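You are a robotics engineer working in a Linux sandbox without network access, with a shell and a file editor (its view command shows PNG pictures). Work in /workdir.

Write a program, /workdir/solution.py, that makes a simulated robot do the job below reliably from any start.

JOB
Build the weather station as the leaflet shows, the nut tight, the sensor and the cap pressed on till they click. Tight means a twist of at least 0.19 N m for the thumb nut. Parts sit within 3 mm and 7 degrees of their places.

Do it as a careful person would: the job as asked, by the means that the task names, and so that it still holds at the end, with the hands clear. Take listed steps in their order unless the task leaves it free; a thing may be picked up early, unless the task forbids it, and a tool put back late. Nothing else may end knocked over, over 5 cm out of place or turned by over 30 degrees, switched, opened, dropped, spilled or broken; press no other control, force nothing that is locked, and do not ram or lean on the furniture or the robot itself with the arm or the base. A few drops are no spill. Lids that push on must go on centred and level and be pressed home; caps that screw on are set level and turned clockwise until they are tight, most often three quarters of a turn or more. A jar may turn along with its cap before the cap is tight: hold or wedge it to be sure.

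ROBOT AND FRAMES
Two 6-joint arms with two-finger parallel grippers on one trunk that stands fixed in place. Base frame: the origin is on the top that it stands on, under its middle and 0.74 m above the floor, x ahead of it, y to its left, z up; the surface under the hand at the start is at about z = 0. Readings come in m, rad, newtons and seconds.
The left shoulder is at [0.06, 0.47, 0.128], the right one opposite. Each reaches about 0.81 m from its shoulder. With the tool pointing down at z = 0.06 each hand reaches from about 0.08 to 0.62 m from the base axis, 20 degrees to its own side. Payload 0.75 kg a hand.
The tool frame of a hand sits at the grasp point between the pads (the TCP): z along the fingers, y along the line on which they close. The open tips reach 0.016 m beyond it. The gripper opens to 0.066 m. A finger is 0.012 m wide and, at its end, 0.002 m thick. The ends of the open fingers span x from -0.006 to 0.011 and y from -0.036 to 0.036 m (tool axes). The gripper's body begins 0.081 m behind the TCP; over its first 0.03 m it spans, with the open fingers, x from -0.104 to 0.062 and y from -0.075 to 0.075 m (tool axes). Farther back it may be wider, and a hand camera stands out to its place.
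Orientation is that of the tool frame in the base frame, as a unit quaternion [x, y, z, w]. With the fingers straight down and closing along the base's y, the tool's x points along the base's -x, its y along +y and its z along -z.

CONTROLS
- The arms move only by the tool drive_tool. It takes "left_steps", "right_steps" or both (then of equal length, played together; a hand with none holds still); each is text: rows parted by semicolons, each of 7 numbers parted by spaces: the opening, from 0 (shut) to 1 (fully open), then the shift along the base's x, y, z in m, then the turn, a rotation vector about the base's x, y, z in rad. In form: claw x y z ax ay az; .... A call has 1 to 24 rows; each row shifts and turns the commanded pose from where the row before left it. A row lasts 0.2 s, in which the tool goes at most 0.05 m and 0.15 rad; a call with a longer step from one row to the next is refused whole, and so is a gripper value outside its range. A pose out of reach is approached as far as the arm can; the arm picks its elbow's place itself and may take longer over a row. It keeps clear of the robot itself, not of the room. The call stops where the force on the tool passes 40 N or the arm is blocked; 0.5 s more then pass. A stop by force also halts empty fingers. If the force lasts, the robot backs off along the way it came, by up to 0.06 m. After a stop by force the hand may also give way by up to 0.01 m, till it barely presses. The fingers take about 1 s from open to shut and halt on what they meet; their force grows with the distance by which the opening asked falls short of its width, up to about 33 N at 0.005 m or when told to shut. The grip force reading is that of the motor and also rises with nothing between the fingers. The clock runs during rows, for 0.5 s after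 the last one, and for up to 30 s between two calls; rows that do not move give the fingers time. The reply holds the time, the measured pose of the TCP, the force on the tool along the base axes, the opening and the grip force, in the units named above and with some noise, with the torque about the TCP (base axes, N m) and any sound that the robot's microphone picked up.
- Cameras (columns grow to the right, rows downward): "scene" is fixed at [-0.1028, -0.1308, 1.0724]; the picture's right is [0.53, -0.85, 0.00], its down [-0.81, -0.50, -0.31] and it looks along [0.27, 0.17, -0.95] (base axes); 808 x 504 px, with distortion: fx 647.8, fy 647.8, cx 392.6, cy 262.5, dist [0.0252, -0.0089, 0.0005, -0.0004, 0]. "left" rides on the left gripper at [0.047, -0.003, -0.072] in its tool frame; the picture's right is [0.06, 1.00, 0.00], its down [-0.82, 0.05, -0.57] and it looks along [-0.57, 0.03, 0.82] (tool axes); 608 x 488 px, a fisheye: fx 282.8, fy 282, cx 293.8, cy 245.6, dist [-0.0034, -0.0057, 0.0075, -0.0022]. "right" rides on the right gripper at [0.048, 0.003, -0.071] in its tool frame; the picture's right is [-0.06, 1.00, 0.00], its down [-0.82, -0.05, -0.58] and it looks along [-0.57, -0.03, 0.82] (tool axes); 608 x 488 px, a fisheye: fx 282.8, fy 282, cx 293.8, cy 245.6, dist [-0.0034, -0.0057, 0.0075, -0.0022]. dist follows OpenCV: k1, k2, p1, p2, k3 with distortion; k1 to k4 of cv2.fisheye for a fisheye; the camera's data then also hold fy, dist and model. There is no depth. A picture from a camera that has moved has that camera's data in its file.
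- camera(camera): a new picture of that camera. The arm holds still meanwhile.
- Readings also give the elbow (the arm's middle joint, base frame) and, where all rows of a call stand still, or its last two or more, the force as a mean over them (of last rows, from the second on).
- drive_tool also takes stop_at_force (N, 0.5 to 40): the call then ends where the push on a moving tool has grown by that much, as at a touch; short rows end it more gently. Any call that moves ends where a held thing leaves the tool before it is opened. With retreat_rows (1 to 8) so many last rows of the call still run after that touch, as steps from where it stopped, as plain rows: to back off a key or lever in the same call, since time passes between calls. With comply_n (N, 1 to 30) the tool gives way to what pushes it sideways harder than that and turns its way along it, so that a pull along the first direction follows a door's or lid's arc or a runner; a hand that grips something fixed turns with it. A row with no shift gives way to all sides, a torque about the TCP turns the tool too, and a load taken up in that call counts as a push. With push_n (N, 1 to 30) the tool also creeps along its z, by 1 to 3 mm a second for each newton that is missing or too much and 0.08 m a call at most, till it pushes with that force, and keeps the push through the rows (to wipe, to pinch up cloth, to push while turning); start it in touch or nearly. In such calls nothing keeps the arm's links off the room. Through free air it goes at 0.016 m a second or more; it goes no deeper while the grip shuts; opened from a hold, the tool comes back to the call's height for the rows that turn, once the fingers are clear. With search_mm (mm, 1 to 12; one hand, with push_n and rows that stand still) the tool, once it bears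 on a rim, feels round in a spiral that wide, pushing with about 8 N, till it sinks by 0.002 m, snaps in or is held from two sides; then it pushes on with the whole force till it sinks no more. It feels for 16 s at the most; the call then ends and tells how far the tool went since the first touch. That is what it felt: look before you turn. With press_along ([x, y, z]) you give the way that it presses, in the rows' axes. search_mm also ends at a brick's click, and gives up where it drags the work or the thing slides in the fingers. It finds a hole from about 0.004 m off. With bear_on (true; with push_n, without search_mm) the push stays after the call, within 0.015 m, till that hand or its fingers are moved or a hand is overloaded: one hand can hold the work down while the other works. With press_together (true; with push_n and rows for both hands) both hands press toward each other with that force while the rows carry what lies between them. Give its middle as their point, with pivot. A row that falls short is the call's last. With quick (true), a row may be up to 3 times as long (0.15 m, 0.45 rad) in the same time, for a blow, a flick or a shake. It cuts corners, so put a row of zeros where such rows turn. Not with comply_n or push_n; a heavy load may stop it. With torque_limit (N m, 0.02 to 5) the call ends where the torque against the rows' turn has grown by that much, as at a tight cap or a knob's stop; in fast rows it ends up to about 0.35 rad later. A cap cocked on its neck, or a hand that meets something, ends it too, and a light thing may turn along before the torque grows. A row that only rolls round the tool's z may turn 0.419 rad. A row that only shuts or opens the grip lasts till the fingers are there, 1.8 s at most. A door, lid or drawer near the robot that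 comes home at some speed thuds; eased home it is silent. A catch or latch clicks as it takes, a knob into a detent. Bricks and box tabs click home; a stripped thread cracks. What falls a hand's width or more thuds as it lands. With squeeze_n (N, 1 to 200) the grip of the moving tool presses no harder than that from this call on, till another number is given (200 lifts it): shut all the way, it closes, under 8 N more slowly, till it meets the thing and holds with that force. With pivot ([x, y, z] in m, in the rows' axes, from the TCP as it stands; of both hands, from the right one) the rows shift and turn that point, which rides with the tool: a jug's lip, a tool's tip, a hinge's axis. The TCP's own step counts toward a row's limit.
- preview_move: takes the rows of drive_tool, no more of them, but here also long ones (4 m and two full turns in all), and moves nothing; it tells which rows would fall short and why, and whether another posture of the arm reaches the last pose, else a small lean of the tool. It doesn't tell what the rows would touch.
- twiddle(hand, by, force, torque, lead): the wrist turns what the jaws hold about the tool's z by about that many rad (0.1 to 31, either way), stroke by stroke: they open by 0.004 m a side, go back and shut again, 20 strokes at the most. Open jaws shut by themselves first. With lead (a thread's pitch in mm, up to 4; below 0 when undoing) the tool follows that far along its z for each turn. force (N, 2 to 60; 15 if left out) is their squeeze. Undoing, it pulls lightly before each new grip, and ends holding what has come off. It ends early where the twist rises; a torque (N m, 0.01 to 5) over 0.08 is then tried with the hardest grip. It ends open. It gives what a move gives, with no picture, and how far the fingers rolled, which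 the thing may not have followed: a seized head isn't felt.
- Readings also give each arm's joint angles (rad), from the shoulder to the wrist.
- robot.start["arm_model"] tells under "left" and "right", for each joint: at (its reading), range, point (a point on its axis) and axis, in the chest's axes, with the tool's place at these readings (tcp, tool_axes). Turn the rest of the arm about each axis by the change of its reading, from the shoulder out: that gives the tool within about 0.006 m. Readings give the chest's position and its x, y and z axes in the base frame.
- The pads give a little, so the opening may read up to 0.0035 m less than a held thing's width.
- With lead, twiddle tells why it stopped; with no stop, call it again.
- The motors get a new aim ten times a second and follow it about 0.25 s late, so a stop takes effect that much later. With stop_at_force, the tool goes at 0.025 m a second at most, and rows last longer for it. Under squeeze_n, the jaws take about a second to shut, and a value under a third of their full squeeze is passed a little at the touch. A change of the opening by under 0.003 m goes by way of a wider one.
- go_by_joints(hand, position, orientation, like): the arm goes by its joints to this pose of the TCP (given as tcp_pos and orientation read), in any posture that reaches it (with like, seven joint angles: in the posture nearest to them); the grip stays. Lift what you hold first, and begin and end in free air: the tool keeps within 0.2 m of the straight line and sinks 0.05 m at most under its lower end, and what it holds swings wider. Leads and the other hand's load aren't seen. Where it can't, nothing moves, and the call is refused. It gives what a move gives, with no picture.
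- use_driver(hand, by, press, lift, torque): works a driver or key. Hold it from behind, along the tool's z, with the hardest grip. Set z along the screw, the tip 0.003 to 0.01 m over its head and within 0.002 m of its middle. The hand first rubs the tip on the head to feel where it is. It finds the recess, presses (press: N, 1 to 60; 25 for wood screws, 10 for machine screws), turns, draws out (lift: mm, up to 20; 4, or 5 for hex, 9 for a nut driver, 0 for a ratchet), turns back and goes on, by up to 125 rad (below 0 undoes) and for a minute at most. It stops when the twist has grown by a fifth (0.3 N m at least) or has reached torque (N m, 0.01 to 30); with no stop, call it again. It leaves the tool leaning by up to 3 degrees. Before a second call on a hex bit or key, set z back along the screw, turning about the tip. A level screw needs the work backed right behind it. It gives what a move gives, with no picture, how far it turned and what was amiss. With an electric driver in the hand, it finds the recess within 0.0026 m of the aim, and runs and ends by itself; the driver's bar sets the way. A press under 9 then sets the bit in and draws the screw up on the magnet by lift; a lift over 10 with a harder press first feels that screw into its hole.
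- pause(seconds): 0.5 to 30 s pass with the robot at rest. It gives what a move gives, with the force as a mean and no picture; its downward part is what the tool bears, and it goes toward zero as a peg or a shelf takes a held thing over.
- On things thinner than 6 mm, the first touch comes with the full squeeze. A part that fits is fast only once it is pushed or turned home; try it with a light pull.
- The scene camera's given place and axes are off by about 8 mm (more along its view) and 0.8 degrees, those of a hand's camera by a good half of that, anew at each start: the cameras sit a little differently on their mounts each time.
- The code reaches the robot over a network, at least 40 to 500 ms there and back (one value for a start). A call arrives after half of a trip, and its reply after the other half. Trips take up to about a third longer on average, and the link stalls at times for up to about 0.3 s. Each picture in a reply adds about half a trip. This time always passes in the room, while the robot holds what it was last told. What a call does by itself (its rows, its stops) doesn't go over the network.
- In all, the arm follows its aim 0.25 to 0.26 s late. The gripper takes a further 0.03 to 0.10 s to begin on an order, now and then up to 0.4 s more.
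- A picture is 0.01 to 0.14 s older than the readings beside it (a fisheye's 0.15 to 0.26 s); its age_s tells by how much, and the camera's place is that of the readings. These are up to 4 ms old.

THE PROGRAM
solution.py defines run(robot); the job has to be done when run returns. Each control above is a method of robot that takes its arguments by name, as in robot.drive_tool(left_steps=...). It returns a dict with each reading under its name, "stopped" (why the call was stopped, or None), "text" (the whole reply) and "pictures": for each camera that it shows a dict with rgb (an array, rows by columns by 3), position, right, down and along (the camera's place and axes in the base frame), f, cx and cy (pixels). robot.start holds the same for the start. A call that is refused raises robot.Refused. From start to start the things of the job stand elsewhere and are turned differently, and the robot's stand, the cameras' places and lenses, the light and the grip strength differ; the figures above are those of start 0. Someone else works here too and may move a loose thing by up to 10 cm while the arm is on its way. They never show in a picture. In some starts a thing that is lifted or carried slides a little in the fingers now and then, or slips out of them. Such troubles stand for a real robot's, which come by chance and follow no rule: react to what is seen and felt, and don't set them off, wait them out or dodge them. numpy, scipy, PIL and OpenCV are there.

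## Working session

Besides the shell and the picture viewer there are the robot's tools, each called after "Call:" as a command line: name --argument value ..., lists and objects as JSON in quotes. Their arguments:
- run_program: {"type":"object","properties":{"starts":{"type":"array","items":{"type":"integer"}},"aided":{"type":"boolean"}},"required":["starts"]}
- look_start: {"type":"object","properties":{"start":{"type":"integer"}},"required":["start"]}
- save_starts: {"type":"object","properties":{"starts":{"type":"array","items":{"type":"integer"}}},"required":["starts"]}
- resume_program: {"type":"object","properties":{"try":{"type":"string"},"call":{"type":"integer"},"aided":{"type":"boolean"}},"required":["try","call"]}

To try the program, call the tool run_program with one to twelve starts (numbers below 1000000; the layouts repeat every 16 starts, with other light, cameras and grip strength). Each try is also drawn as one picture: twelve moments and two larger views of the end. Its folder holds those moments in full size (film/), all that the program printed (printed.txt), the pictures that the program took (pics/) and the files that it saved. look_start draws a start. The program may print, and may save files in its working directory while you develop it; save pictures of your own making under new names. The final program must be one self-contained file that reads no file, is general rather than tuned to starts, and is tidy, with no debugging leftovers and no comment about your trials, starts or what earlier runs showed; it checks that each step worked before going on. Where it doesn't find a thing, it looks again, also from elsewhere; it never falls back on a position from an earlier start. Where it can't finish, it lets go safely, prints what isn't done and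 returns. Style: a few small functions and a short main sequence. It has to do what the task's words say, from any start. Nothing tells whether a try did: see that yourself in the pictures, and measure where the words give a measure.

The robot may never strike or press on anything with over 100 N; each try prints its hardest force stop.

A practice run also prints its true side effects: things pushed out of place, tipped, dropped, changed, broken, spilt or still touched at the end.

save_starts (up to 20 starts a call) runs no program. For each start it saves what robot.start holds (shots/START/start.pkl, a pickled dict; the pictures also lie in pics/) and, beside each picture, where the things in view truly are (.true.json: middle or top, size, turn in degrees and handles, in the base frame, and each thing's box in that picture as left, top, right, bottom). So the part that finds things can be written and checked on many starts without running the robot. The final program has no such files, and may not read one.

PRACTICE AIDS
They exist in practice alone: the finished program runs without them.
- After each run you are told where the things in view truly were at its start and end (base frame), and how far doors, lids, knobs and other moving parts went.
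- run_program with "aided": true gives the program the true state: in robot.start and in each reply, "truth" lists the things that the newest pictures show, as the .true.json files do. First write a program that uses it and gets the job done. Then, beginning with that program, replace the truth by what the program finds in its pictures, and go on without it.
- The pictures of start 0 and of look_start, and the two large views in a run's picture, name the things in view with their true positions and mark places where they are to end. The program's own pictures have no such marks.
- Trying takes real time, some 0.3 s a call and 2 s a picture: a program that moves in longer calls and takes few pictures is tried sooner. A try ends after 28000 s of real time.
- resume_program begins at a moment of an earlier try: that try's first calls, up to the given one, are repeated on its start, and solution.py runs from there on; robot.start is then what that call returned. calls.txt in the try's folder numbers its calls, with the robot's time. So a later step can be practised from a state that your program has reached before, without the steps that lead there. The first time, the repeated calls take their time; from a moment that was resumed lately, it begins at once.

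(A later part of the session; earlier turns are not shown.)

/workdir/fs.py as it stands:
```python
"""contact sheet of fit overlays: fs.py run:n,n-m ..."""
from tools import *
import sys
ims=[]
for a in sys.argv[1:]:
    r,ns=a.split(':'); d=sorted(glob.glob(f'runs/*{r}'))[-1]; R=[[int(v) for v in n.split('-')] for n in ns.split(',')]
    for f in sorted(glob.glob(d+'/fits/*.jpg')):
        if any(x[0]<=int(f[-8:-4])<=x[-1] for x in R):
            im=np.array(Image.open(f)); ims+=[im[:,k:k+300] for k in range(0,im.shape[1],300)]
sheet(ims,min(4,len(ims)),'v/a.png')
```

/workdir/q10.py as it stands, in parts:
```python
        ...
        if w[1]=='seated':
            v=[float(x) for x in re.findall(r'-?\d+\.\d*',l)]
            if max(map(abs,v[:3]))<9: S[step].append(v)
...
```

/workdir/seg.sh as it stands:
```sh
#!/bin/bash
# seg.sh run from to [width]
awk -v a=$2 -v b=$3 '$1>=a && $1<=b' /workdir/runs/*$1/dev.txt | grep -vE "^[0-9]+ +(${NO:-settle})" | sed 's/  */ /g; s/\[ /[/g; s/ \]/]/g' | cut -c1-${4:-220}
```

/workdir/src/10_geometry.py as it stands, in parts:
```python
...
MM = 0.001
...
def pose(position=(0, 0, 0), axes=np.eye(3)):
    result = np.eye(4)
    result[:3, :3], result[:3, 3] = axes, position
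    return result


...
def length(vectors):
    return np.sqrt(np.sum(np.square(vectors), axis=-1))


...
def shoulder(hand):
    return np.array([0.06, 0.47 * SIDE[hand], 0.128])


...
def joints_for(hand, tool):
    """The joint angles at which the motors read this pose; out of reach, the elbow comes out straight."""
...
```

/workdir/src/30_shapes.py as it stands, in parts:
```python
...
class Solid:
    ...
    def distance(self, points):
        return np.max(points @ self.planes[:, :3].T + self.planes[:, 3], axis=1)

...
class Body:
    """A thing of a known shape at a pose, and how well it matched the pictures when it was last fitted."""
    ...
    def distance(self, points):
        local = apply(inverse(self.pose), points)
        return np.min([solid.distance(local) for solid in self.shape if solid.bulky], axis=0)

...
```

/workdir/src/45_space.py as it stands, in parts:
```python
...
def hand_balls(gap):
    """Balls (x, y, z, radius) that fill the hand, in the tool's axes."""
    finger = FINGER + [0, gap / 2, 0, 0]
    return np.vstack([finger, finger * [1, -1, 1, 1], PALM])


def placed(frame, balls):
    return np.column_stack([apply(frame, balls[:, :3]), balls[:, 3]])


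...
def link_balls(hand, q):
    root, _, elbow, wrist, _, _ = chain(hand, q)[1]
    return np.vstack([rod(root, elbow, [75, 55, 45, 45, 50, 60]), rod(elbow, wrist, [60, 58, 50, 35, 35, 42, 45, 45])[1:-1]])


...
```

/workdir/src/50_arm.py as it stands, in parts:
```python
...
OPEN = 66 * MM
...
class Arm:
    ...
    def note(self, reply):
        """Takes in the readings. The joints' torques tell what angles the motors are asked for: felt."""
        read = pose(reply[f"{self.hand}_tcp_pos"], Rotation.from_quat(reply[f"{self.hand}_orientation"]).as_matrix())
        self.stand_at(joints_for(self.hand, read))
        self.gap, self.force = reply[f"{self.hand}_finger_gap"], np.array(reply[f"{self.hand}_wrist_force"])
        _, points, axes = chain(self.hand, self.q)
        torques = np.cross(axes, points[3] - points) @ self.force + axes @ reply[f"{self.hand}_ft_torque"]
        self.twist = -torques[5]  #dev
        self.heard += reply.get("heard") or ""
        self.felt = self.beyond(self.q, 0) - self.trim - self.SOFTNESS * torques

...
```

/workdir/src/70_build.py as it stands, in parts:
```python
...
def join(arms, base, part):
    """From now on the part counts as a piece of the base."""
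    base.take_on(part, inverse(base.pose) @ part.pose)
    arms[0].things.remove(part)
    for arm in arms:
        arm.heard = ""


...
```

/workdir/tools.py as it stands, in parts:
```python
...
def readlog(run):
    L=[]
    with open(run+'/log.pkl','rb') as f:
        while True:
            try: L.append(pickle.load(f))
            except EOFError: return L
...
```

```bash
cd /workdir && cat src/45_space.py rp.py st.py; cat b6.py | head -40
```

```text
# ---------------------------------------------------------------- free space

ROOMY = 25 * MM
PALM = np.array([[52, 0, -80, 16], [32, 0, -87, 13], [-12, 0, -118, 33], [-52, 0, -126, 17], [0, 0, -158, 43], [0, 0, -200, 43],
                 *[[x, y, -94, 20] for x in (-11, 7) for y in (-28, 0, 28)],
                 *[[x, y, -88, 22] for x in (-11, 7) for y in (-61, 61)],
                 *[[x, y, z, 19] for x, z in ((-77, -120), (-97, -111)) for y in (-10, 10)]]) * MM
FINGER = np.array([[0.3, 1.8, 13, 2.4], [6.5, 1.8, 13, 2.4], [-1.5, 4, 5, 4.3], [6.7, 4, 5, 4.3], [-4.5, 7, -7, 6.5], [7.7, 7, -7, 6.5],
                   [-8, 11, -22, 9.5], [9, 11, -22, 9.5], [-13, 17, -44, 15], [10, 17, -44, 15], [-2, 17, -66, 19]]) * MM


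def hand_balls(gap):
    """Balls (x, y, z, radius) that fill the hand, in the tool's axes."""
    finger = FINGER + [0, gap / 2, 0, 0]
    return np.vstack([finger, finger * [1, -1, 1, 1], PALM])


def placed(frame, balls):
    return np.column_stack([apply(frame, balls[:, :3]), balls[:, 3]])


def rod(start, end, radii):
    return np.column_stack([np.linspace(start, end, len(radii)), np.array(radii) * MM])


def link_balls(hand, q):
    root, _, elbow, wrist, _, _ = chain(hand, q)[1]
    return np.vstack([rod(root, elbow, [75, 55, 45, 45, 50, 60]), rod(elbow, wrist, [60, 58, 50, 35, 35, 42, 45, 45])[1:-1]])


def ball_gap(first, second):
    return (cdist(first[:, :3], second[:, :3]) - first[:, 3:] - second[:, 3]).min(initial=ROOMY)


def body_gaps(balls, bodies):
    """The distance of each ball from the table and the bodies, up to ROOMY."""
    gaps = np.minimum(ROOMY, balls[:, 2] - balls[:, 3])
    apart = cdist([body.pose[:3, 3] for body in bodies], balls[:, :3]) - balls[:, 3]
    for body, distances in zip(bodies, apart):
        near = distances < body.radius + ROOMY
        if near.any():
            gaps[near] = np.minimum(gaps[near], body.distance(balls[near, :3]) - balls[near, 3])
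    return gaps


def between(start, end, stride=0.05):
    return np.linspace(start, end, int(length((end - start) * [1, 1, 0.8, 0.5, 0.5, 0.3]) / stride) + 2)[1:]


def find_way(room, start, end):
    """Joint angles to pass on a way from start to end; room(q) tells how much room the arm has at q."""
    ends = [(q, room(q)) for q in (start, end)]

    def free(way, wanted):
        return all(room(q) > min(wanted, *(have + 0.04 * length(q - at) - 3 * MM for at, have in ends)) for q in way)

    if free(between(start, end), 0.9 * ROOMY):
        return [end]
    trees = [[start]], [[end]]
    for boldness in np.linspace(0, 1, 200):
        via = start + (end - start) * np.clip(DICE.uniform(-0.3, 1.3), 0, 1)
        via = np.clip(via + DICE.normal([0, -0.6, -0.2, 0, 0, 0], [1, 0.7, 1, 1, 1, 1]) * (0.25 + 0.6 * boldness), *EASY_RANGE)
        wanted, reached = (0.9 - 0.5 * boldness) * ROOMY, []
        for tree in trees if free([via], wanted) else ():
            nearest = sorted(tree, key=lambda way: length(way[-1] - via) + 0.5 * len(way))[:2]
            way = next((way for way in nearest if free(between(way[-1], via), wanted)), None)
            if way:
                tree.append(way + [via])
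                reached.append(way)
        if len(reached) == 2:
            return reached[0][1:] + [via] + reached[1][::-1]
    return None
"""replay helpers: R=Run('031_start47'); arms=R.arms(n); v=R.view(n,arms); R.fits"""
from st import *
from st import _draw
draw=_draw
class Run:
    def __init__(s,name):
        s.d=sorted(glob.glob(f'/workdir/runs/*{name}'))[-1]; s.shots={x[3]:x for x in shots(s.d)}; s.fits=[]; s.L={l[0]:l for l in readlog(s.d)}
        with open(s.d+'/fits.pkl','rb') as f:
            while f.peek(1): s.fits.append(pickle.load(f))
        s.states=sorted((pickle.load(open(f,'rb'))['n'],f) for f in glob.glob(s.d+'/state_*.pkl'))
    def arms(s,n): return state(max([x for x in s.states if x[0]<=n] or s.states[:1])[1])
    def view(s,n,arms):
        hand,f,r,_=s.shots[n]; a=[a for a in arms if a.hand==hand][0]; p=load(f); a.other.held=a.held=None; a.note(r); a.other.note(r)
        a.stand_at(joints_for(hand,stated_camera(p)@inverse(a.stated_mount))); v=View(p,a.model,a.q,a.gap); v.hands.append(fingers(a.other.tool,a.other.gap)); v.n=n; return v
    def case(s,F):
        n,who,ns,B=F; arms=s.arms(n); V=[s.view(k,arms) for k in ns]; bodies=[]
        for k,p,_ in B:
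            first=[f for f in s.fits if f[0]<=n and f[1]=='take' and f[3][0][0]==k][-1:]; ref=first[0][3][0][1] if first else p
            b=min(of_kind(arms[0].things,k),key=lambda b:length(b.pose[:3,3]-ref[:3,3])); b.pose=p; bodies.append(b)
        return arms,V,bodies
"""from st import *; arms=state(file)"""
import sys; from tools import *
exec(compile(open('/workdir/solution.py').read(),'solution.py','exec'))
class R_: pass
def state(f):
    S=pickle.load(open(f,'rb')); r=R_(); r.start=S['start']; arms=make_arms(r); th=arms[0].things; th[:]=load_things(S)
    for a,e,h,d in zip(arms,S['errors'],S['held'],S['arms']):
        a.model.errors=e; a.__dict__.update(d); a.held=None if h is None else th[h]; a.note(S['last'])
    return arms
def why(arm,tools,gap,bodies):
    ro=np.array([joints_for(arm.hand,t) for t in tools])
    if slack(ro)<-.2: return 'range'
    if abs(np.diff(ro,axis=0)).max()>.7: return 'jump'
    for n,tool in enumerate(tools):
        q=arm.model.joints(tool,2); hand,links=placed(tool,hand_balls(min(gap,OPEN))),link_balls(arm.hand,q); whole=np.vstack([hand,links[3:]]); far=np.minimum(abs((whole[:,:3]-tool[:3,3])@tool[:3,2]-13*MM),.1)
        if slack(q)<0: return 'slack%d'%np.minimum(q-JOINT_RANGE[0],JOINT_RANGE[1]-q).argmin()
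        if ball_gap(hand,links[:8])<3*MM: return 'self'
        if arm.own_room(q,hand,links)<3*MM: return 'barred'
        if np.any(whole[:,2]-whole[:,3]<.06*far-1.5*MM): return 'table'
        for b in bodies:
            g=body_gaps(whole,[b])-(.06*far-1.5*MM)
            if g.min()<0: return f'{b.kind}:{"finger" if g.argmin()<22 else "palm" if g.argmin()<len(hand) else "link"}'
    return 'ok'
def whys(arms,part,grips): return [(a.hand,dict(collections.Counter(why(a,[part.pose@p.grip,over(part.pose@p.grip)],p.width+SPARE,without(a.things,part)) for p in grips))) for a in arms]
from off import *
run=sorted(glob.glob('runs/*'+sys.argv[1]))[-1]; h=sys.argv[2]; a,b=map(int,sys.argv[3:5]); L=readlog(run)
for n,name,kw,r in L:
    if h+'_steps' in kw and a<=n<=b:
        R=np.array([row.split() for row in kw[h+'_steps'].split(';')],float)
        print(n,len(R),r['time_s'],'op%.0f'%(R[0,0]*66),'cmd',(R[:,1:4].sum(0)*1e3).round(1),'pos',(np.array(r[h+'_tcp_pos'])*1e3).round(1),'F',r[h+'_wrist_force'],'gap',r[h+'_finger_gap'],r[h+'_grasp_force'],r.get('heard',''))
```

```bash
cd /workdir && ./seg.sh 037_start75 664 679 170 | grep -v "seek obs"; ./seg.sh 037_start75 735 765 170 | grep -v "seek obs" | head; ./seg.sh 037_start74 660 673 170;  ./seg.sh 037_start74 735 745 270 | head -3; ./seg.sh 037_start71 300 311 170; grep stock runs/037_start71/dev.txt | sed 's/  */ /g' | cut -c1-330; python fs.py 037_start75:672-678 037_start71:112,945 037_start73:184
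```

```text
667 dip 9.60 [-0.61 -0.71 13.71] [-1.2 -1.3 2.]
668 dip 9.60 [0.03 -0.84 9.72] [-2.3 -2.8 -1.2]
669 dip 3.80 [-0.06 -0.8 4.59] [1.5 0.7 -0.4]
670 dip -2.00 [-0.1 -0.93 0.86] [-1.7 -1. 1.4]
672 fit observe rotor 0.83/1085 d[-0. 0. -0. 0.1 -0.1 0.2]
672 fit observe cup 0.83/405 d[-0.8 0.1 0. 0. 0. -0.] rotor 0.83/1086 d[0.2 -0.1 0. -0.1 -0.2 0.5] rel [-8.7 -14.3 28.1] [1.5 0.1] -122
678 fit observe rotor 0.21/907 d[0.1 -0.1 0.1 0. 0. -0.8]
678 TROUBLE the rotor is not where it should be ['succeeds', 'mount_cup', 'put_on', 'sits', 'observe']
679 SAVE t678 t=1435 cpu=325
743 stock board 0.96 [246. -199. 0.] foot 0.75 [194. 54. 1.] cup 0.93 [249. -232. 18.] cup 0.40 [9000. 9000. 0.] cup 0.84 [271. 167. 6.]
750 drift [0.02 0.01 0. -0.02 -0. 0.04]
661 watch 0.29 False
664 seek observe rotor 0.78/1606 d[-0.1 0.9 0.8 -0.5 0.1 0.1]
664 fit observe rotor 0.78/1610 d[0. -0. 0. -0.1 0. -0.]
664 plan cup right 2.50 104.00 [0.53 -0.17 2.49 0.14 0.87 0.54] [1.45 0.34 1.83 -0.14 1.19 -0.04]
667 seek take cup 0.78/372 d[-0.2 -0.1 1.1 -0.3 -1.9 -0.4]
669 seek take cup 0.81/871 d[-0.3 0.2 -0.8 -3.6 -1.7 -1.5]
672 gap 0.00 32.20
672 TROUBLE the fingers missed the cup ['succeeds', 'mount_cup', 'put_on', 'bring', 'choose', 'lay_out', 'take']
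673 SAVE t672 t=1528 cpu=412
741 stock board 0.94 [292. -198. -1.] foot 0.74 [214. 44. -0.] cup 0.88 [254. -413. 7.]
301 seek observe foot 0.76/2097 d[-0.1 0.1 0.1 -0. -0. -0.1]
301 fit sits louvre 0.88/589 d[-0.1 -0.1 -0. 0. 0.5 -1.3] foot 0.76/2106 d[0.1 0. 0.2 -0. 0.1 0.1] rel [-0.3 0.1 60.] [0.3 -0.3] 121
301 seated louvre [0.21 0.2 -0.24] 0.42
301 STEP louvre 3
302 SAVE 3 t=628 cpu=97
302 plan louvre left 0.00 35.00 [-2.28 0.06 2.43 0.45 1.09 -2.58] [-1.01 0.5 1.42 -0.61 1.43 2.05]
305 seek take louvre 0.96/661 d[-0.4 0.1 0.9 -0.3 -1. 0.1]
307 seek take louvre 0.95/1381 d[-0.2 -0. -0.2 0. 0. -0.2]
310 gap 0.00 56.00
310 TROUBLE the fingers missed the louvre ['succeeds', 'stack', 'put_on', 'bring', 'take']
311 SAVE t310 t=648 cpu=98
64 stock board 0.90 [ 173. -254. 0.] foot 0.88 [155. 52. -1.] louvre 0.91 [193. 174. -0.] louvre 0.92 [161. 281. 0.] louvre 0.94 [ 6. 274. 0.] louvre 0.90 [-16. 105. 1.] roof 0.98 [261. 365. -2.] hub 0.97 [ 80. -319. 7.] cup 0.97 [226. -48. 6.] cup 0.88 [ 301. -378. 7.] cup 0.80 [ 350. -263. 6.] bearing 0.88 [ 136. -209. 17.] nu
185 stock board 0.90 [ 173. -254. 0.] foot 0.86 [197. 34. -1.] louvre 0.90 [193. 174. 0.] louvre 0.95 [161. 281. 0.] louvre 0.93 [ 6. 274. 0.] louvre 0.90 [-16. 105. 1.] roof 0.98 [261. 365. -2.] hub 0.98 [ 80. -319. 7.] cup 0.94 [226. -47. 5.] cup 0.87 [ 301. -378. 7.] cup 0.83 [ 350. -263. 6.] bearing 0.90 [ 136. -209. 17.] nu
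379 stock board 0.90 [ 173. -254. 0.] foot 0.82 [197. 33. -1.] louvre 0.92 [ 91. 304. -0.] louvre 0.87 [-16. 104. 0.] roof 0.99 [261. 365. -1.] hub 0.97 [ 80. -319. 7.] cup 0.95 [226. -48. 6.] cup 0.89 [ 301. -378. 7.] cup 0.86 [ 350. -263. 6.] bearing 0.85 [ 136. -209. 17.] nut 0.99 [315. -94. 0.] cap 1.00 [ 361. -186. -1.]
1011 stock board 0.90 [ 173. -254. 0.] foot 0.82 [203. 40. -1.] cup 0.82 [ 370. -303. 6.]
```

View /workdir/v/a.png

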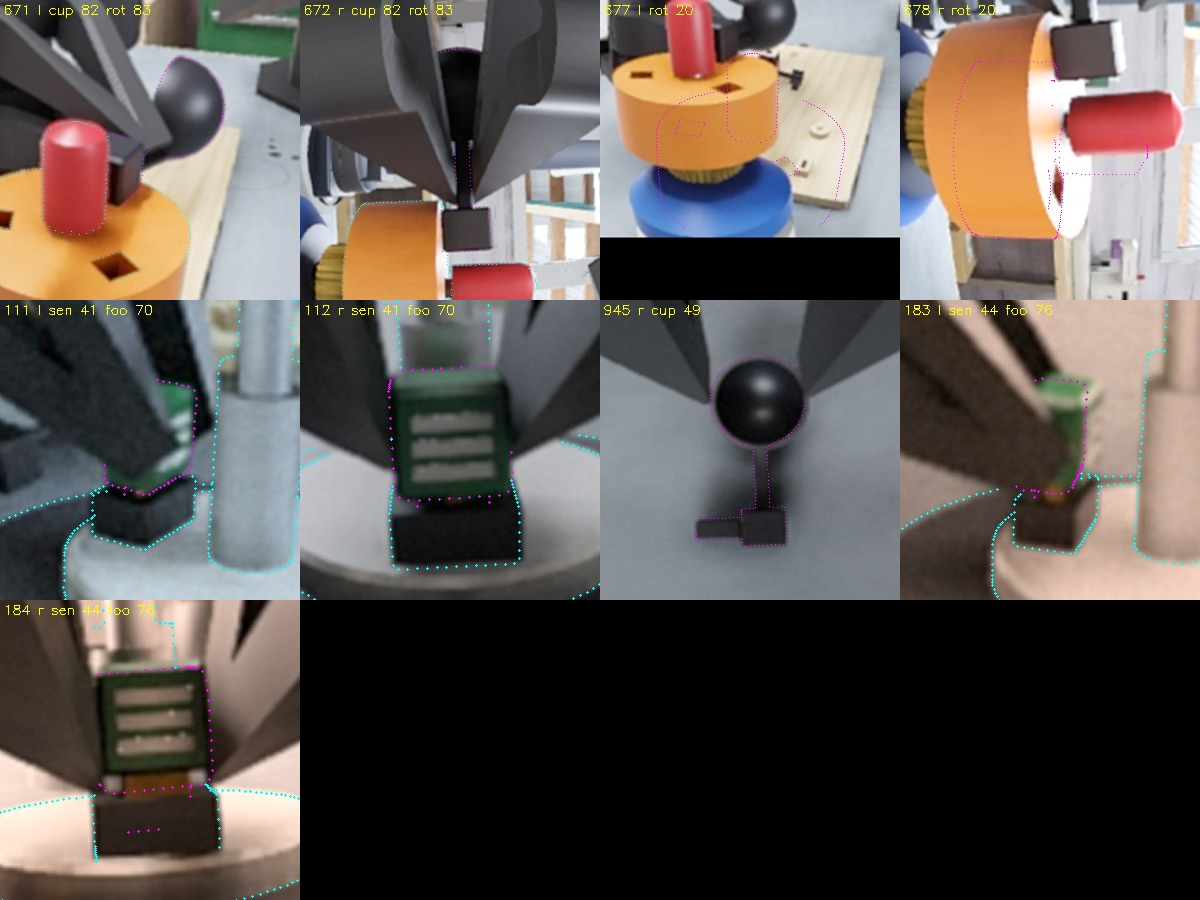

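```bash
cd /workdir && ./seg.sh 037_start75 672 679 170; python b6.py 037_start75 right 668 677;  python b6.py 037_start75 left 668 677; echo; ./seg.sh 037_start73 130 186 170 | grep -v "seek observe foot"; ./seg.sh 037_start73 258 313 170 | grep -v "seek obs\|stock"
```

```text
672 seek observe rotor 0.82/1085 d[0.2 0.8 0. 0.9 -0.7 0.9]
672 fit observe rotor 0.83/1085 d[-0. 0. -0. 0.1 -0.1 0.2]
672 seek observe cup 0.88/408 d[0.6 -0.1 -0.1 -0.4 0.6 -0.5]
672 fit observe cup 0.83/405 d[-0.8 0.1 0. 0. 0. -0.] rotor 0.83/1086 d[0.2 -0.1 0. -0.1 -0.2 0.5] rel [-8.7 -14.3 28.1] [1.5 0.1] -122
678 seek observe rotor 0.20/914 d[0.2 -3. -0.5 0.1 0.3 2.4]
678 fit observe rotor 0.21/907 d[0.1 -0.1 0.1 0. 0. -0.8]
678 TROUBLE the rotor is not where it should be ['succeeds', 'mount_cup', 'put_on', 'sits', 'observe']
679 SAVE t678 t=1435 cpu=325
668 5 1416.7 op0 cmd [-0.   0.  -0.6] pos [205.2  15.4 194. ] F [-2.3, -2.8, -1.2] gap 0.0039 31.8 
669 6 1418.6 op0 cmd [ 0.1  0.4 -5.9] pos [205.4  15.6 188.7] F [1.5, 0.7, -0.4] gap 0.0039 32.0 
670 7 1420.7 op0 cmd [ 0.1  0.4 -5.9] pos [205.2  15.8 184.9] F [-1.7, -1.0, 1.4] gap 0.0039 31.9 
673 5 1426.0 op0 cmd [-0.   0.1 -4.9] pos [205.   15.5 184.6] F [-3.5, -5.9, 4.5] gap 0.0039 32.1 
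674 4 1427.5 op0 cmd [-1.4 -0.6  6.3] pos [205.   15.4 184.7] F [4.2, 3.9, -1.2] gap 0.0039 32.4 
675 2 1428.8 op18 cmd [0. 0. 0.] pos [204.6  14.9 187.9] F [3.9, 1.7, 1.7] gap 0.0172 0.1 
676 9 1431.3 op18 cmd [ 38.  -23.8   3. ] pos [234.7  -4.6 190.7] F [2.0, 6.1, 1.3] gap 0.0174 0.1 

130 seek observe sensor 0.68/257 d[-0.3 0.4 -0. 0.6 0.7 -0.2]
130 fit observe sensor 0.69/258 d[0.1 -0.1 0. 0.3 0.1 -0.3] foot 0.78/2532 d[0. 0. -0. -0. -0. -0.] rel [0.8 -21.8 27.9] [0.3 -0.1] 179
133 dip 0.50 [0.79 -1.23 3.32] [-1.8 -3.5 2.2]
134 dip -2.00 [0.71 -1.36 3.22] [-1.4 -5.4 3.9]
135 dip -2.00 [-0.42 -1.99 3.25] [1.4 -1.5 3.3]
136 dip -2.00 [-0.51 -1.98 3.24] [-0.9 -3.6 5.3]
138 seek observe sensor 0.54/201 d[1. -1.9 0.2 -1.4 -1.6 1.1]
138 fit observe sensor 0.46/231 d[0.4 -0.8 0.1 -0.8 -0.5 0.3] foot 0.72/2414 d[-0. 0. 0. 0. 0. 0.] rel [0.6 -21.1 22.4] [-1. 2.6] -179
141 seek observe sensor 0.70/257 d[-1. 2.4 -0.1 2.1 1.3 -0.6]
141 fit observe sensor 0.65/259 d[-0. 0. -0. -0.3 0.2 -1.] foot 0.78/2498 d[-0. 0. 0. 0. 0. 0.2] rel [1.3 -16.7 27.1] [-0. -1.9] 178
143 dip -2.08 [0.67 -0.79 3.57] [-3.1 -5.4 4.9]
144 dip -2.08 [0.62 -0.73 3.47] [2.9 -3.2 4.7]
145 dip -2.08 [0.54 -0.82 3.47] [1.4 -2.6 4.5]
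147 seek observe sensor 0.58/205 d[1.1 -1.3 0.1 -0.1 -1.9 -0.8]
147 fit observe sensor 0.51/225 d[0.4 -0.7 0. -0.7 -0.6 0.7] foot 0.77/2406 d[-0. 0. 0. 0. 0. -0.] rel [0.9 -20.5 22.4] [-2. 1.7] -179
150 seek observe sensor 0.71/251 d[-1. 1.5 0.1 1.3 1.9 -0.3]
150 fit observe sensor 0.70/256 d[-0.3 0.6 -0.1 0.2 0.5 -0.2] foot 0.76/2551 d[0. -0. 0. 0. 0. 0.] rel [0.3 -17.7 28.4] [1.4 -2.2] 180
155 dip -2.08 [-3.24 -2.05 6.21] [-4.2 -4. 5.]
156 dip -2.08 [-2.98 -1.7 6.2] [2.4 3.1 4.5]
157 dip -2.08 [-3.19 -1.89 6.2] [-4.3 -4.4 5.9]
159 seek observe sensor 0.68/249 d[0.3 -0.6 0.2 1.4 0.2 2.6]
159 fit observe sensor 0.68/246 d[0. -0.1 0. 0.5 -0.2 2.9] foot 0.74/2463 d[-0. 0. 0. 0. 0. 0.] rel [4. -17.9 25.3] [-1.4 -2.4] -175
162 seek observe sensor 0.67/255 d[-0.4 0.6 -0.1 -0.8 0.4 -0.3]
162 fit observe sensor 0.66/257 d[0. -0. -0. -0.8 -0.3 -1.3] foot 0.77/2527 d[0. -0. 0. -0. 0. 0.] rel [2.4 -19.6 29.8] [0.8 1.6] 178
167 dip 0.50 [-1.42 -1.9 6.22] [-3.1 -2. 2.7]
168 dip 0.50 [-1.56 -1.75 6.21] [1.5 1.4 2.7]
169 dip 0.50 [-1.59 -1.76 6.11] [0.4 2.3 2.5]
171 seek observe sensor 0.68/237 d[0.1 0. -0. -0.1 -0.8 1.4]
171 fit observe sensor 0.66/247 d[0.1 -0.3 0. -0.8 -0.3 -0.3] foot 0.76/2483 d[-0. 0. 0. -0. 0. 0.] rel [2.8 -17.9 25.2] [-0.9 0.9] -179
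174 seek observe sensor 0.68/249 d[-0.2 0.5 -0.1 -0.1 -0.2 -0.3]
174 fit observe sensor 0.70/253 d[0.1 -0.1 0. -0.3 -0. -1.5] foot 0.78/2607 d[0. -0. -0. -0. -0. 0.] rel [0.2 -19. 30.] [0.1 1.] 178
179 dip 0.50 [0.85 -1.08 3.99] [-0.9 -2.8 0.8]
180 dip -2.00 [0.72 -1.21 3.59] [-2.5 -6. 5.9]
181 dip -2.00 [0.67 -1.21 3.5] [-0.9 -8.1 5.7]
182 dip -2.00 [0.64 -1.29 3.6] [-2.9 -5.4 6.]
184 seek observe sensor 0.53/192 d[0.8 -1.9 -1.7 0. -0.4 3.1]
184 fit observe sensor 0.45/204 d[0. -0.2 0. -0.1 0.1 1.] foot 0.76/2400 d[0. -0. -0. -0. -0. -0.] rel [0.2 -20.4 20.8] [-0.6 -0.2] -175
184 TROUBLE the sensor is not where it should be ['succeeds', 'mount_sensor', 'put_on', 'insert', 'measure', 'observe']
185 SAVE t184 t=393 cpu=76
263 rest sensor [258, 261, 263] 0.88 [-0. 1. 0.] 0.87 [0. 1. 0.] 0.86 [0. 1. 0.] 0.86 [0. 1. 0.]
263 plan sensor right 1.98 60.00 [0.28 0.38 1.9 0.67 0.89 1.33] [0.93 0.48 1.93 1.47 0.95 -2.29]
266 seek take sensor 1.00/122 d[-0.1 0.5 -0.1 1.1 -0.3 -1.2]
268 seek take sensor 1.00/281 d[0.2 -0.1 -0.5 2.1 -0.7 -0.4]
279 gap 12.80 14.00
279 watch 1.77 False
283 watch 1.77 False
286 fit observe sensor 0.71/260 d[0.3 -0.5 0.1 0.6 -0.1 -0.3] foot 0.77/2643 d[-0. 0. -0. 0. 0. 0.1] rel [-1.2 -17.2 43.] [-1.8 -1.5] 178
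289 fit observe sensor 0.72/259 d[0.2 -0.4 0.2 1.1 0.4 -0.7] foot 0.75/2608 d[-0. 0. -0. 0. 0. -0.1] rel [-0.4 -18.1 30.8] [-0.3 -1.] -179
293 dip 0.50 [-0.02 -1.37 4.6] [-3.6 -6. 2.7]
294 dip 0.50 [0.13 -0.88 1.64] [1.7 -0.8 -0.6]
295 TEXT drive_tool {} heard: snap
295 dip -2.00 [0.43 -0.67 0.93] [1.5 -0.7 1.9]
297 TEXT drive_tool {} heard: pop
300 fit sits sensor 0.79/204 d[0.1 0.2 -0.3 -0.1 0.3 -0.3] foot 0.85/2304 d[0.1 -0.1 0.1 -0. 0. 0.] rel [0.2 -18.7 19.1] [0.3 -0.1] 180
300 seated sensor [-0.21 -0.2 -0.39] 0.33
301 SAVE slot t=637 cpu=94
302 watch 1.18 True
305 fit observe sensor 0.77/245 d[0.2 -0.5 0.1 0.1 -0.1 1.3] foot 0.81/2143 d[-0. -0. 0. -0. -0. 0.1] rel [0. -18.8 18.8] [-0. -0.1] -180
308 TEXT drive_tool {} heard: snap
308 touch [-3.58 -2.66 22.15] [0.7 1.8 3.1]
309 press 15 [-3.26 -2.46 21.94] [-4.2 -3.2 15.6] snappopsnap
313 fit observe sensor 0.77/217 d[0.1 -0.1 0.1 0. -0.1 -0.7] foot 0.85/2040 d[0. -0. -0. 0. -0. -0.] rel [0.1 -18.8 19.] [-0.2 -0.2] 179
313 STEP louvre 1
```

```bash
cd /workdir && export OMP_NUM_THREADS=1 && cat > q11.py <<'EOF'
from rp import *
import re
post=Body('post',pose()); rows=[]
for d in sorted(sum([glob.glob(f'runs/{r}_*') for r in sys.argv[1:]],[])):
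    try: L=readlog(d)
    except Exception: continue
    best=[]
    for n,name,kw,r in L:
        if name!='drive_tool': continue
        h='left' if 'left_steps' in kw else 'right'
        T=pose(r[h+'_tcp_pos'],Rotation.from_quat(r[h+'_orientation']).as_matrix()); q=joints_for(h,T)
        B=np.vstack([placed(T,hand_balls(OPEN)),link_balls(h,q)[3:]]); g=post.distance(B[:,:3])-B[:,3]; k=g.argmin()
        hit="meet the robot" in r['text']
        s=f"{d[5:]} {n} {h} hit={hit} gap {g[k]/MM:.0f} ball {k} at {(B[k]/MM).round()} r {(length(B[k,:2])-B[k,3])/MM:.0f} barred {min(Body('barred',pose(shoulder(h)*(X+Y))).distance(B[:42,:3])-B[:42,3])/MM:.0f}"
        if hit: print(s,re.findall(r'short by (\S+)',r['text'])[:1])
        else: best.append((g[k],s))
    best.sort()
    if best and best[0][0]<0.03: print('   ',best[0][1])
EOF
python q11.py 030 031 033 037 | cut -c1-150
for f in runs/03[137]_*/dev.txt; do echo -n "$(grep 'seated roof' $f | tail -1 | tr -d '[]' | awk '{print $6}'):$(grep 'fit observe nut' $f | tail -1 | sed 's/.*rel//' | tr -d '[]' | awk '{print $3}'):$(grep -c ' roll ' $f):$(grep ' roll ' $f | tail -1 | awk '{print $NF}')  "; done
```

```text
    030_start32 665 right hit=False gap 11 ball 40 at [ 27. -49. 160.  19.] r 37 barred 158
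    030_start33 143 left hit=False gap -16 ball 27 at [ 46.  25. 232.  43.] r 10 barred 269
    030_start35 796 right hit=False gap 12 ball 22 at [ 34. -39. 186.  16.] r 36 barred 187
    030_start37 271 right hit=False gap 10 ball 50 at [ 81.   1. 294.  45.] r 36 barred 364
    031_start34 726 right hit=False gap 12 ball 27 at [ 48. -63. 372.  43.] r 37 barred 349
    031_start36 721 right hit=False gap 4 ball 11 at [62. -3. 17.  2.] r 60 barred 221
    031_start38 211 left hit=False gap 18 ball 27 at [ 77.  43. 279.  43.] r 45 barred 250
    031_start39 628 right hit=False gap -3 ball 27 at [ 65.   6. 363.  43.] r 22 barred 366
    031_start40 631 left hit=False gap 14 ball 37 at [ 39.  46. 126.  22.] r 38 barred 189
031_start41 71 right hit=True gap 285 ball 35 at [ 146. -337.  111.   22.] r 345 barred 7 ['0.005']
031_start41 142 right hit=True gap 287 ball 35 at [ 147. -339.  114.   22.] r 348 barred 7 ['0.005']
031_start41 214 right hit=True gap 286 ball 35 at [ 147. -339.  111.   22.] r 347 barred 7 ['0.005']
031_start41 283 right hit=True gap 283 ball 35 at [ 145. -336.  113.   22.] r 344 barred 8 ['0.005']
031_start41 433 right hit=True gap 284 ball 35 at [ 145. -337.  113.   22.] r 345 barred 8 ['0.006']
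    031_start41 373 left hit=False gap 16 ball 41 at [ 21.  55. 290.  19.] r 40 barred 205
    031_start43 95 left hit=False gap -4 ball 27 at [ 30.  58. 227.  43.] r 22 barred 243
    031_start44 119 right hit=False gap -14 ball 49 at [ 51. -10. 247.  42.] r 10 barred 356
    031_start45 273 right hit=False gap 14 ball 50 at [ 86.  -2. 302.  45.] r 41 barred 392
    031_start46 659 right hit=False gap 16 ball 40 at [ 59.  10. 166.  19.] r 40 barred 217
031_start47 1324 right hit=True gap -1 ball 34 at [ 28. -35. 109.  22.] r 23 barred 205 ['0.008']
    031_start47 1323 right hit=False gap -1 ball 34 at [ 29. -35. 120.  22.] r 23 barred 209
    033_start48 668 right hit=False gap -15 ball 40 at [ 26.  11. 167.  19.] r 9 barred 224
    033_start49 953 left hit=False gap 5 ball 41 at [  6.  48. 286.  19.] r 29 barred 210
033_start50 698 right hit=True gap -24 ball 38 at [ 13.  14. 168.  19.] r 0 barred 240 ['0.007']
033_start50 776 right hit=True gap -22 ball 38 at [ 10.  19. 164.  19.] r 3 barred 244 ['0.008']
    033_start50 675 right hit=False gap 3 ball 27 at [ 44. -56. 191.  43.] r 28 barred 285
    033_start51 581 right hit=False gap 15 ball 27 at [ 84.  -3. 391.  43.] r 41 barred 322
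    033_start52 161 left hit=False gap 19 ball 27 at [ 31.  80. 229.  43.] r 43 barred 236
    033_start53 703 right hit=False gap -9 ball 50 at [ 60.   8. 378.  45.] r 15 barred 405
    033_start54 582 right hit=False gap 29 ball 35 at [ 69. -35. 300.  22.] r 55 barred 297
    033_start57 233 left hit=False gap 19 ball 34 at [ 67.   2. 258.  22.] r 45 barred 368
    033_start58 692 left hit=False gap 11 ball 36 at [ 58.   7. 331.  22.] r 36 barred 315
    033_start60 649 right hit=False gap -7 ball 41 at [ 35.   9. 165.  19.] r 17 barred 221
    033_start63 672 right hit=False gap 18 ball 27 at [ 87.   2. 355.  43.] r 44 barred 342
    037_start64 128 left hit=False gap 8 ball 41 at [ 13.  50. 309.  19.] r 32 barred 217
    037_start65 880 left hit=False gap 3 ball 50 at [ 71. -11. 231.  45.] r 27 barred 310
037_start66 655 right hit=True gap -23 ball 40 at [ 17.  11. 163.  19.] r 1 barred 221 ['0.005']
037_start66 709 right hit=True gap -23 ball 38 at [ 16.  12. 163.  19.] r 1 barred 236 ['0.007']
037_start66 780 right hit=True gap -25 ball 38 at [ 14.  12. 169.  19.] r -0 barred 239 ['0.004']
    037_start66 644 right hit=False gap -7 ball 40 at [ 24.  27. 181.  19.] r 17 barred 242
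    037_start67 410 right hit=False gap 5 ball 50 at [ 71. -21. 379.  45.] r 29 barred 340
037_start68 1036 right hit=True gap -2 ball 1 at [57.  0. 22.  2.] r 54 barred 228 ['0.007']
037_start68 1037 right hit=True gap -2 ball 1 at [57.  0. 22.  2.] r 54 barred 228 ['0.005']
037_start68 1041 right hit=True gap -2 ball 1 at [56.  2. 21.  2.] r 54 barred 229 ['0.005']
037_start68 1042 right hit=True gap -2 ball 1 at [56.  2. 21.  2.] r 54 barred 229 ['0.045']
037_start68 1044 right hit=True gap -2 ball 1 at [56.  2. 21.  2.] r 54 barred 229 ['0.009']
037_start68 1045 right hit=True gap -2 ball 1 at [56.  2. 21.  2.] r 54 barred 229 ['0.028']
037_start68 1046 right hit=True gap -2 ball 1 at [56.  2. 21.  2.] r 54 barred 229 ['0.004']
037_start68 1207 right hit=True gap 1 ball 1 at [59.  3. 23.  2.] r 57 barred 236 ['0.003']
037_start68 1208 right hit=True gap 1 ball 1 at [59.  3. 22.  2.] r 56 barred 235 ['0.009']
037_start68 1209 right hit=True gap 0 ball 1 at [58.  3. 20.  2.] r 56 barred 236 ['0.005']
037_start68 1217 right hit=True gap -1 ball 1 at [57.  4. 19.  2.] r 55 barred 236 ['0.004']
    037_start68 1038 right hit=False gap -2 ball 1 at [57. -0. 22.  2.] r 54 barred 228
    037_start69 683 right hit=False gap 5 ball 50 at [ 75.  -6. 384.  45.] r 30 barred 409
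    037_start70 118 right hit=False gap 25 ball 37 at [ 73.   3. 108.  22.] r 51 barred 233
    037_start71 395 left hit=False gap 14 ball 17 at [-42.  66.  40.  10.] r 69 barred 180
    037_start72 289 left hit=False gap -4 ball 27 at [ 64.  -2. 315.  43.] r 22 barred 316
    037_start73 204 left hit=False gap 23 ball 41 at [ -6.  67. 289.  19.] r 49 barred 196
    037_start75 97 left hit=False gap -1 ball 27 at [ 41.  52. 237.  43.] r 23 barred 248
-0.77:123.6:15:0.46  -0.47:124.1:14:0.51  -0.68:123.9:15:0.35  -0.47:123.6:15:0.39  0.11:124.3:11:0.36  ::0:  -0.38:124.:11:0.70  0.43:124.2:11:0.16  -0.48:123.8:16:0.43  -0.72:123.7:11:0.37  -1.01:123.3:14:0.39  -0.48:123.:15:0.46  -0.24:123.9:15:0.20  -0.59:128.6:0:  -0.73:123.4:14:0.30  -0.7:123.2:15:0.46  ::0:  -0.91:123.1:19:0.44  -0.27:123.5:19:0.35  ::0:  -0.97:122.9:14:0.33  -1.4:122.7:20:0.42  -0.8:123.8:15:0.46  -0.31:124.6:0:  -0.43:123.6:15:0.12  -0.74:123.3:14:0.34  -0.69:123.5:16:0.53  -1.33:122.1:19:0.48  -2.54:121.7:18:0.58  -0.88:123.4:14:0.25  -0.51:123.4:16:0.26  -0.25:123.6:14:0.37  -1.7:123.1:19:0.51  -1.43:122.7:18:0.51  -0.7:122.7:14:0.50  -1.62:122.7:20:0.41  
```

```bash
cd /workdir && export OMP_NUM_THREADS=1 && cat > q12.py <<'EOF'
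from rp import *
import re
for d in sorted(sum([glob.glob(f'runs/{r}*') for r in sys.argv[1:]],[])):
    T=[l for l in open(d+'/dev.txt')]; R=[l.replace('[',' ').replace(']',' ').split() for l in T if ' roll ' in l]
    if not R: continue
    L={l[0]:l for l in readlog(d)}; out=[]
    for r in R[-3:]:
        n=int(r[0]); _,_,kw,rep=L[n]; h='left' if 'left_steps' in kw else 'right'; o=[]
        def st(rep):
            Tt=pose(rep[h+'_tcp_pos'],Rotation.from_quat(rep[h+'_orientation']).as_matrix()); q=joints_for(h,Tt)
            return q[5],-Tt[:3,2]@rep[h+'_ft_torque'],rep[h+'_wrist_force'][2]
        a,b,c,e=[st(L[k][3]) for k in (n-1,n,n+1,n+2)]
        spin=[sum(float(re.findall(r'-?\d+\.\d*',x)[5]) for x in re.findall(r'foot \S+ d\[([^]]*)\]',l)) for l in T if l.split()[0]==str(n+6) or l.split()[0]==str(n+7)]
        out.append(f"{'S' if rep['stopped'] else '-'} F{a[2]:3.0f}>{b[2]:3.0f} tw {a[1]:5.2f}>{b[1]:5.2f}>{c[1]:5.2f} dq {b[0]-a[0]:.2f} {c[0]-b[0]:5.2f} {e[0]-c[0]:5.2f}"+(f" ft{sum(spin):3.0f}" if r is not R[-1] else ''))
    print(d[5:8],d[-2:],' | '.join(out))
EOF
python q12.py 031 033 037
```

```text
031 34 - F 17> 18 tw  0.08> 0.28> 0.01 dq 1.08 -0.00 -0.00 ft -3 | S F 17> -0 tw  0.01>-0.11> 0.05 dq 0.83 -0.00 -0.00 ft -2 | - F 27> 22 tw  0.02> 0.46>-0.06 dq 0.30  0.00 -0.00
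031 36 - F 25> 17 tw -0.01> 0.15> 0.03 dq 1.08  0.01 -0.00 ft  0 | S F 22>  1 tw -0.03>-0.10>-0.02 dq 0.82 -0.01 -0.00 ft  1 | - F 23> 24 tw  0.07> 0.51> 0.01 dq 0.30  0.00 -0.01
031 38 - F 24> 16 tw -0.04> 0.13> 0.02 dq 1.07 -0.00 -0.00 ft  0 | S F 24> -0 tw -0.08>-0.11>-0.04 dq 0.75 -0.01 -0.00 ft  0 | - F 26> 22 tw -0.08> 0.35> 0.01 dq 0.30  0.00 -0.00
031 39 - F 24> 18 tw  0.06> 0.39> 0.01 dq 1.06  0.01 -0.00 ft -4 | S F 19> -0 tw  0.02>-0.04> 0.01 dq 0.27 -0.00  0.00 ft -3 | - F 27> 27 tw  0.01> 0.39>-0.00 dq 0.30 -0.00  0.00
031 40 - F 27> 19 tw  0.05> 0.19> 0.01 dq 1.09  0.00 -0.00 ft -1 | S F 21>  5 tw  0.00>-0.08> 0.01 dq 0.60 -0.01 -0.00 ft  1 | - F 19> 25 tw  0.01> 0.36> 0.01 dq 0.31 -0.00 -0.00
031 42 - F 23> 17 tw  0.01> 0.23>-0.02 dq 1.08  0.00  0.00 ft  1 | S F 21> -0 tw  0.08>-0.06> 0.02 dq 1.03 -0.01 -0.00 ft -1 | - F 26> 26 tw  0.02> 0.70> 0.01 dq 0.28 -0.00 -0.00
031 43 - F 22> 19 tw  0.01> 0.19>-0.04 dq 1.08 -0.00 -0.00 ft  2 | S F 21> -0 tw -0.02> 0.02>-0.01 dq 0.79 -0.00 -0.00 ft -0 | - F -0>  2 tw -0.00> 0.16>-0.02 dq 0.33 -0.00 -0.00
031 44 - F 23> 19 tw -0.07> 0.26> 0.01 dq 1.06  0.00  0.00 ft -2 | S F 26>  2 tw -0.03>-0.16> 0.03 dq 0.06 -0.01 -0.00 ft -1 | - F 22> 23 tw -0.01> 0.43>-0.07 dq 0.30  0.00 -0.00
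031 45 - F 24> 18 tw -0.04> 0.22>-0.04 dq 1.08  0.01 -0.01 ft  1 | S F 21>  0 tw  0.04>-0.09>-0.03 dq 0.69 -0.00 -0.00 ft  0 | - F 30> 26 tw  0.00> 0.37>-0.02 dq 0.31 -0.00 -0.00
031 46 - F 26> 21 tw  0.01> 0.18> 0.01 dq 1.08 -0.00 -0.00 ft  0 | S F 20> -0 tw  0.00>-0.06>-0.02 dq 0.59 -0.01 -0.00 ft -1 | - F 24> 20 tw  0.06> 0.39>-0.00 dq 0.30 -0.01  0.01
031 47 - F 22> 22 tw  0.01> 0.31>-0.00 dq 1.07  0.00 -0.00 ft  0 | S F 20>  3 tw -0.04>-0.10> 0.02 dq 0.09 -0.01 -0.00 ft -1 | - F 22> 23 tw -0.03> 0.46> 0.06 dq 0.29 -0.00 -0.00
033 48 - F 27> 19 tw -0.00> 0.10> 0.01 dq 1.09  0.00 -0.00 ft  0 | S F 30>  0 tw  0.06>-0.02> 0.02 dq 0.93  0.00 -0.00 ft -0 | - F 18> 22 tw -0.00> 0.20> 0.01 dq 0.32 -0.01 -0.00
033 50 - F 23> 20 tw  0.01> 0.13>-0.03 dq 1.08 -0.00  0.00 ft  2 | S F 24> -0 tw  0.01>-0.10>-0.02 dq 0.74 -0.01  0.00 ft  2 | - F  0>  4 tw  0.02> 0.30> 0.01 dq 0.32 -0.00  0.00
033 51 - F 28> 23 tw  0.01> 0.18>-0.06 dq 1.08 -0.00  0.00 ft -0 | S F 26>  6 tw -0.05>-0.11> 0.00 dq 0.88 -0.01  0.00 ft  2 | - F 28> 22 tw -0.02> 0.46> 0.02 dq 0.30 -0.00  0.00
033 53 - F 23> 24 tw  0.00> 0.16>-0.09 dq 1.07  0.00 -0.00 ft  3 | S F 26>  2 tw -0.03>-0.03>-0.00 dq 0.63 -0.00  0.00 ft  2 | - F 23> 24 tw -0.03> 0.44> 0.00 dq 0.30  0.00 -0.00
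033 54 - F 20> 17 tw  0.06> 0.21> 0.03 dq 1.08  0.00  0.00 ft -1 | S F 23>  0 tw  0.09>-0.12> 0.02 dq 0.04 -0.01 -0.00 ft  1 | - F 24> 26 tw -0.03> 0.35> 0.00 dq 0.30 -0.00 -0.00
033 57 - F 18> 17 tw  0.01> 0.17> 0.05 dq 1.08 -0.00  0.00 ft -0 | S F 25>  0 tw -0.04>-0.10>-0.05 dq 0.64 -0.01 -0.00 ft -2 | - F 21> 17 tw -0.09> 0.33> 0.03 dq 0.30  0.00 -0.00
033 58 - F 23> 26 tw  0.04> 0.39>-0.01 dq 1.06 -0.00 -0.00 ft  5 | S F 28>  3 tw  0.09>-0.15>-0.03 dq 0.05 -0.02  0.00 ft  6 | - F 20> 25 tw  0.02> 0.42>-0.01 dq 0.30 -0.00  0.00
033 60 - F 19> 19 tw  0.07> 0.35>-0.03 dq 1.07  0.00  0.00 ft -0 | S F 25>  1 tw  0.05>-0.12> 0.01 dq 0.04 -0.01 -0.00 ft  1 | - F 16> 24 tw  0.02> 0.46>-0.02 dq 0.29 -0.01  0.00
037 64 - F 18> 16 tw -0.02> 0.15>-0.01 dq 1.08  0.01 -0.00 ft  4 | S F 18>  1 tw -0.01>-0.02>-0.00 dq 0.79 -0.01 -0.00 ft  6 | - F  0>  0 tw  0.01> 0.12>-0.02 dq 0.34 -0.00 -0.00
037 65 - F 23> 17 tw  0.00> 0.17>-0.02 dq 1.08  0.00 -0.00 ft -4 | S F 27> -0 tw -0.02>-0.09> 0.00 dq 0.81 -0.01 -0.00 ft -3 | - F 26> 22 tw  0.02> 0.34> 0.04 dq 0.31  0.00 -0.01
037 66 - F 21> 18 tw  0.06> 0.34> 0.01 dq 1.06  0.00 -0.00 ft -3 | S F 23> -1 tw -0.04>-0.10>-0.02 dq 0.07 -0.01  0.00 ft -4 | - F 24> 23 tw -0.02> 0.53>-0.03 dq 0.29 -0.01 -0.00
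037 67 - F 18> 21 tw -0.03> 0.10>-0.01 dq 1.08  0.00  0.00 ft  3 | S F 24> -1 tw -0.02>-0.14>-0.01 dq 0.79 -0.01  0.00 ft  4 | - F 22> 24 tw -0.01> 0.48> 0.01 dq 0.30 -0.01  0.00
037 68 - F 18> 17 tw -0.06> 0.11>-0.00 dq 1.08 -0.00  0.00 ft  2 | S F 23>  0 tw -0.01>-0.17> 0.05 dq 0.71 -0.02 -0.00 ft -0 | - F 24> 22 tw  0.01> 0.58>-0.06 dq 0.28 -0.00 -0.00
037 69 - F 23> 17 tw -0.05> 0.11> 0.01 dq 1.07  0.00  0.00 ft -3 | S F 24>  1 tw  0.02>-0.10> 0.00 dq 0.75 -0.01 -0.00 ft -4 | - F 22> 23 tw -0.04> 0.25> 0.03 dq 0.31 -0.00 -0.00
037 70 - F 25> 16 tw  0.02> 0.24>-0.01 dq 1.07  0.00 -0.00 ft -3 | S F 20>  5 tw -0.01>-0.15> 0.03 dq 0.06 -0.01 -0.00 ft  0 | - F 24> 20 tw -0.10> 0.26>-0.01 dq 0.31  0.01 -0.00
037 71 - F 23> 20 tw -0.03> 0.17> 0.03 dq 1.06 -0.01  0.00 ft  1 | S F 24> -0 tw -0.00>-0.16>-0.00 dq 0.73 -0.01  0.00 ft  1 | - F 22> 22 tw  0.01> 0.37>-0.06 dq 0.30  0.00  0.00
037 72 - F 23> 18 tw  0.00> 0.15>-0.01 dq 1.07  0.00 -0.00 ft  1 | S F 24>  0 tw  0.05>-0.08>-0.00 dq 0.72 -0.01 -0.00 ft  2 | - F 27> 23 tw -0.09> 0.51> 0.02 dq 0.29 -0.00 -0.00
037 73 - F 20> 18 tw -0.03> 0.09>-0.02 dq 1.08 -0.00 -0.00 ft  2 | S F 22>  8 tw -0.07>-0.12>-0.01 dq 0.76 -0.01  0.00 ft  5 | - F 27> 24 tw -0.09> 0.51> 0.01 dq 0.29 -0.00  0.00
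037 74 - F 17> 23 tw  0.04> 0.13>-0.02 dq 1.08  0.00  0.00 ft  1 | S F 26>  5 tw -0.00>-0.13> 0.02 dq 0.72 -0.02 -0.00 ft -0 | - F 26> 22 tw  0.00> 0.50>-0.04 dq 0.29  0.00 -0.00
037 75 - F 25> 19 tw  0.02> 0.33>-0.06 dq 1.06  0.01 -0.00 ft  3 | S F 21>  1 tw -0.01>-0.11>-0.02 dq 0.07 -0.02  0.00 ft  2 | - F 26> 24 tw -0.01> 0.41> 0.02 dq 0.30 -0.00  0.00
```

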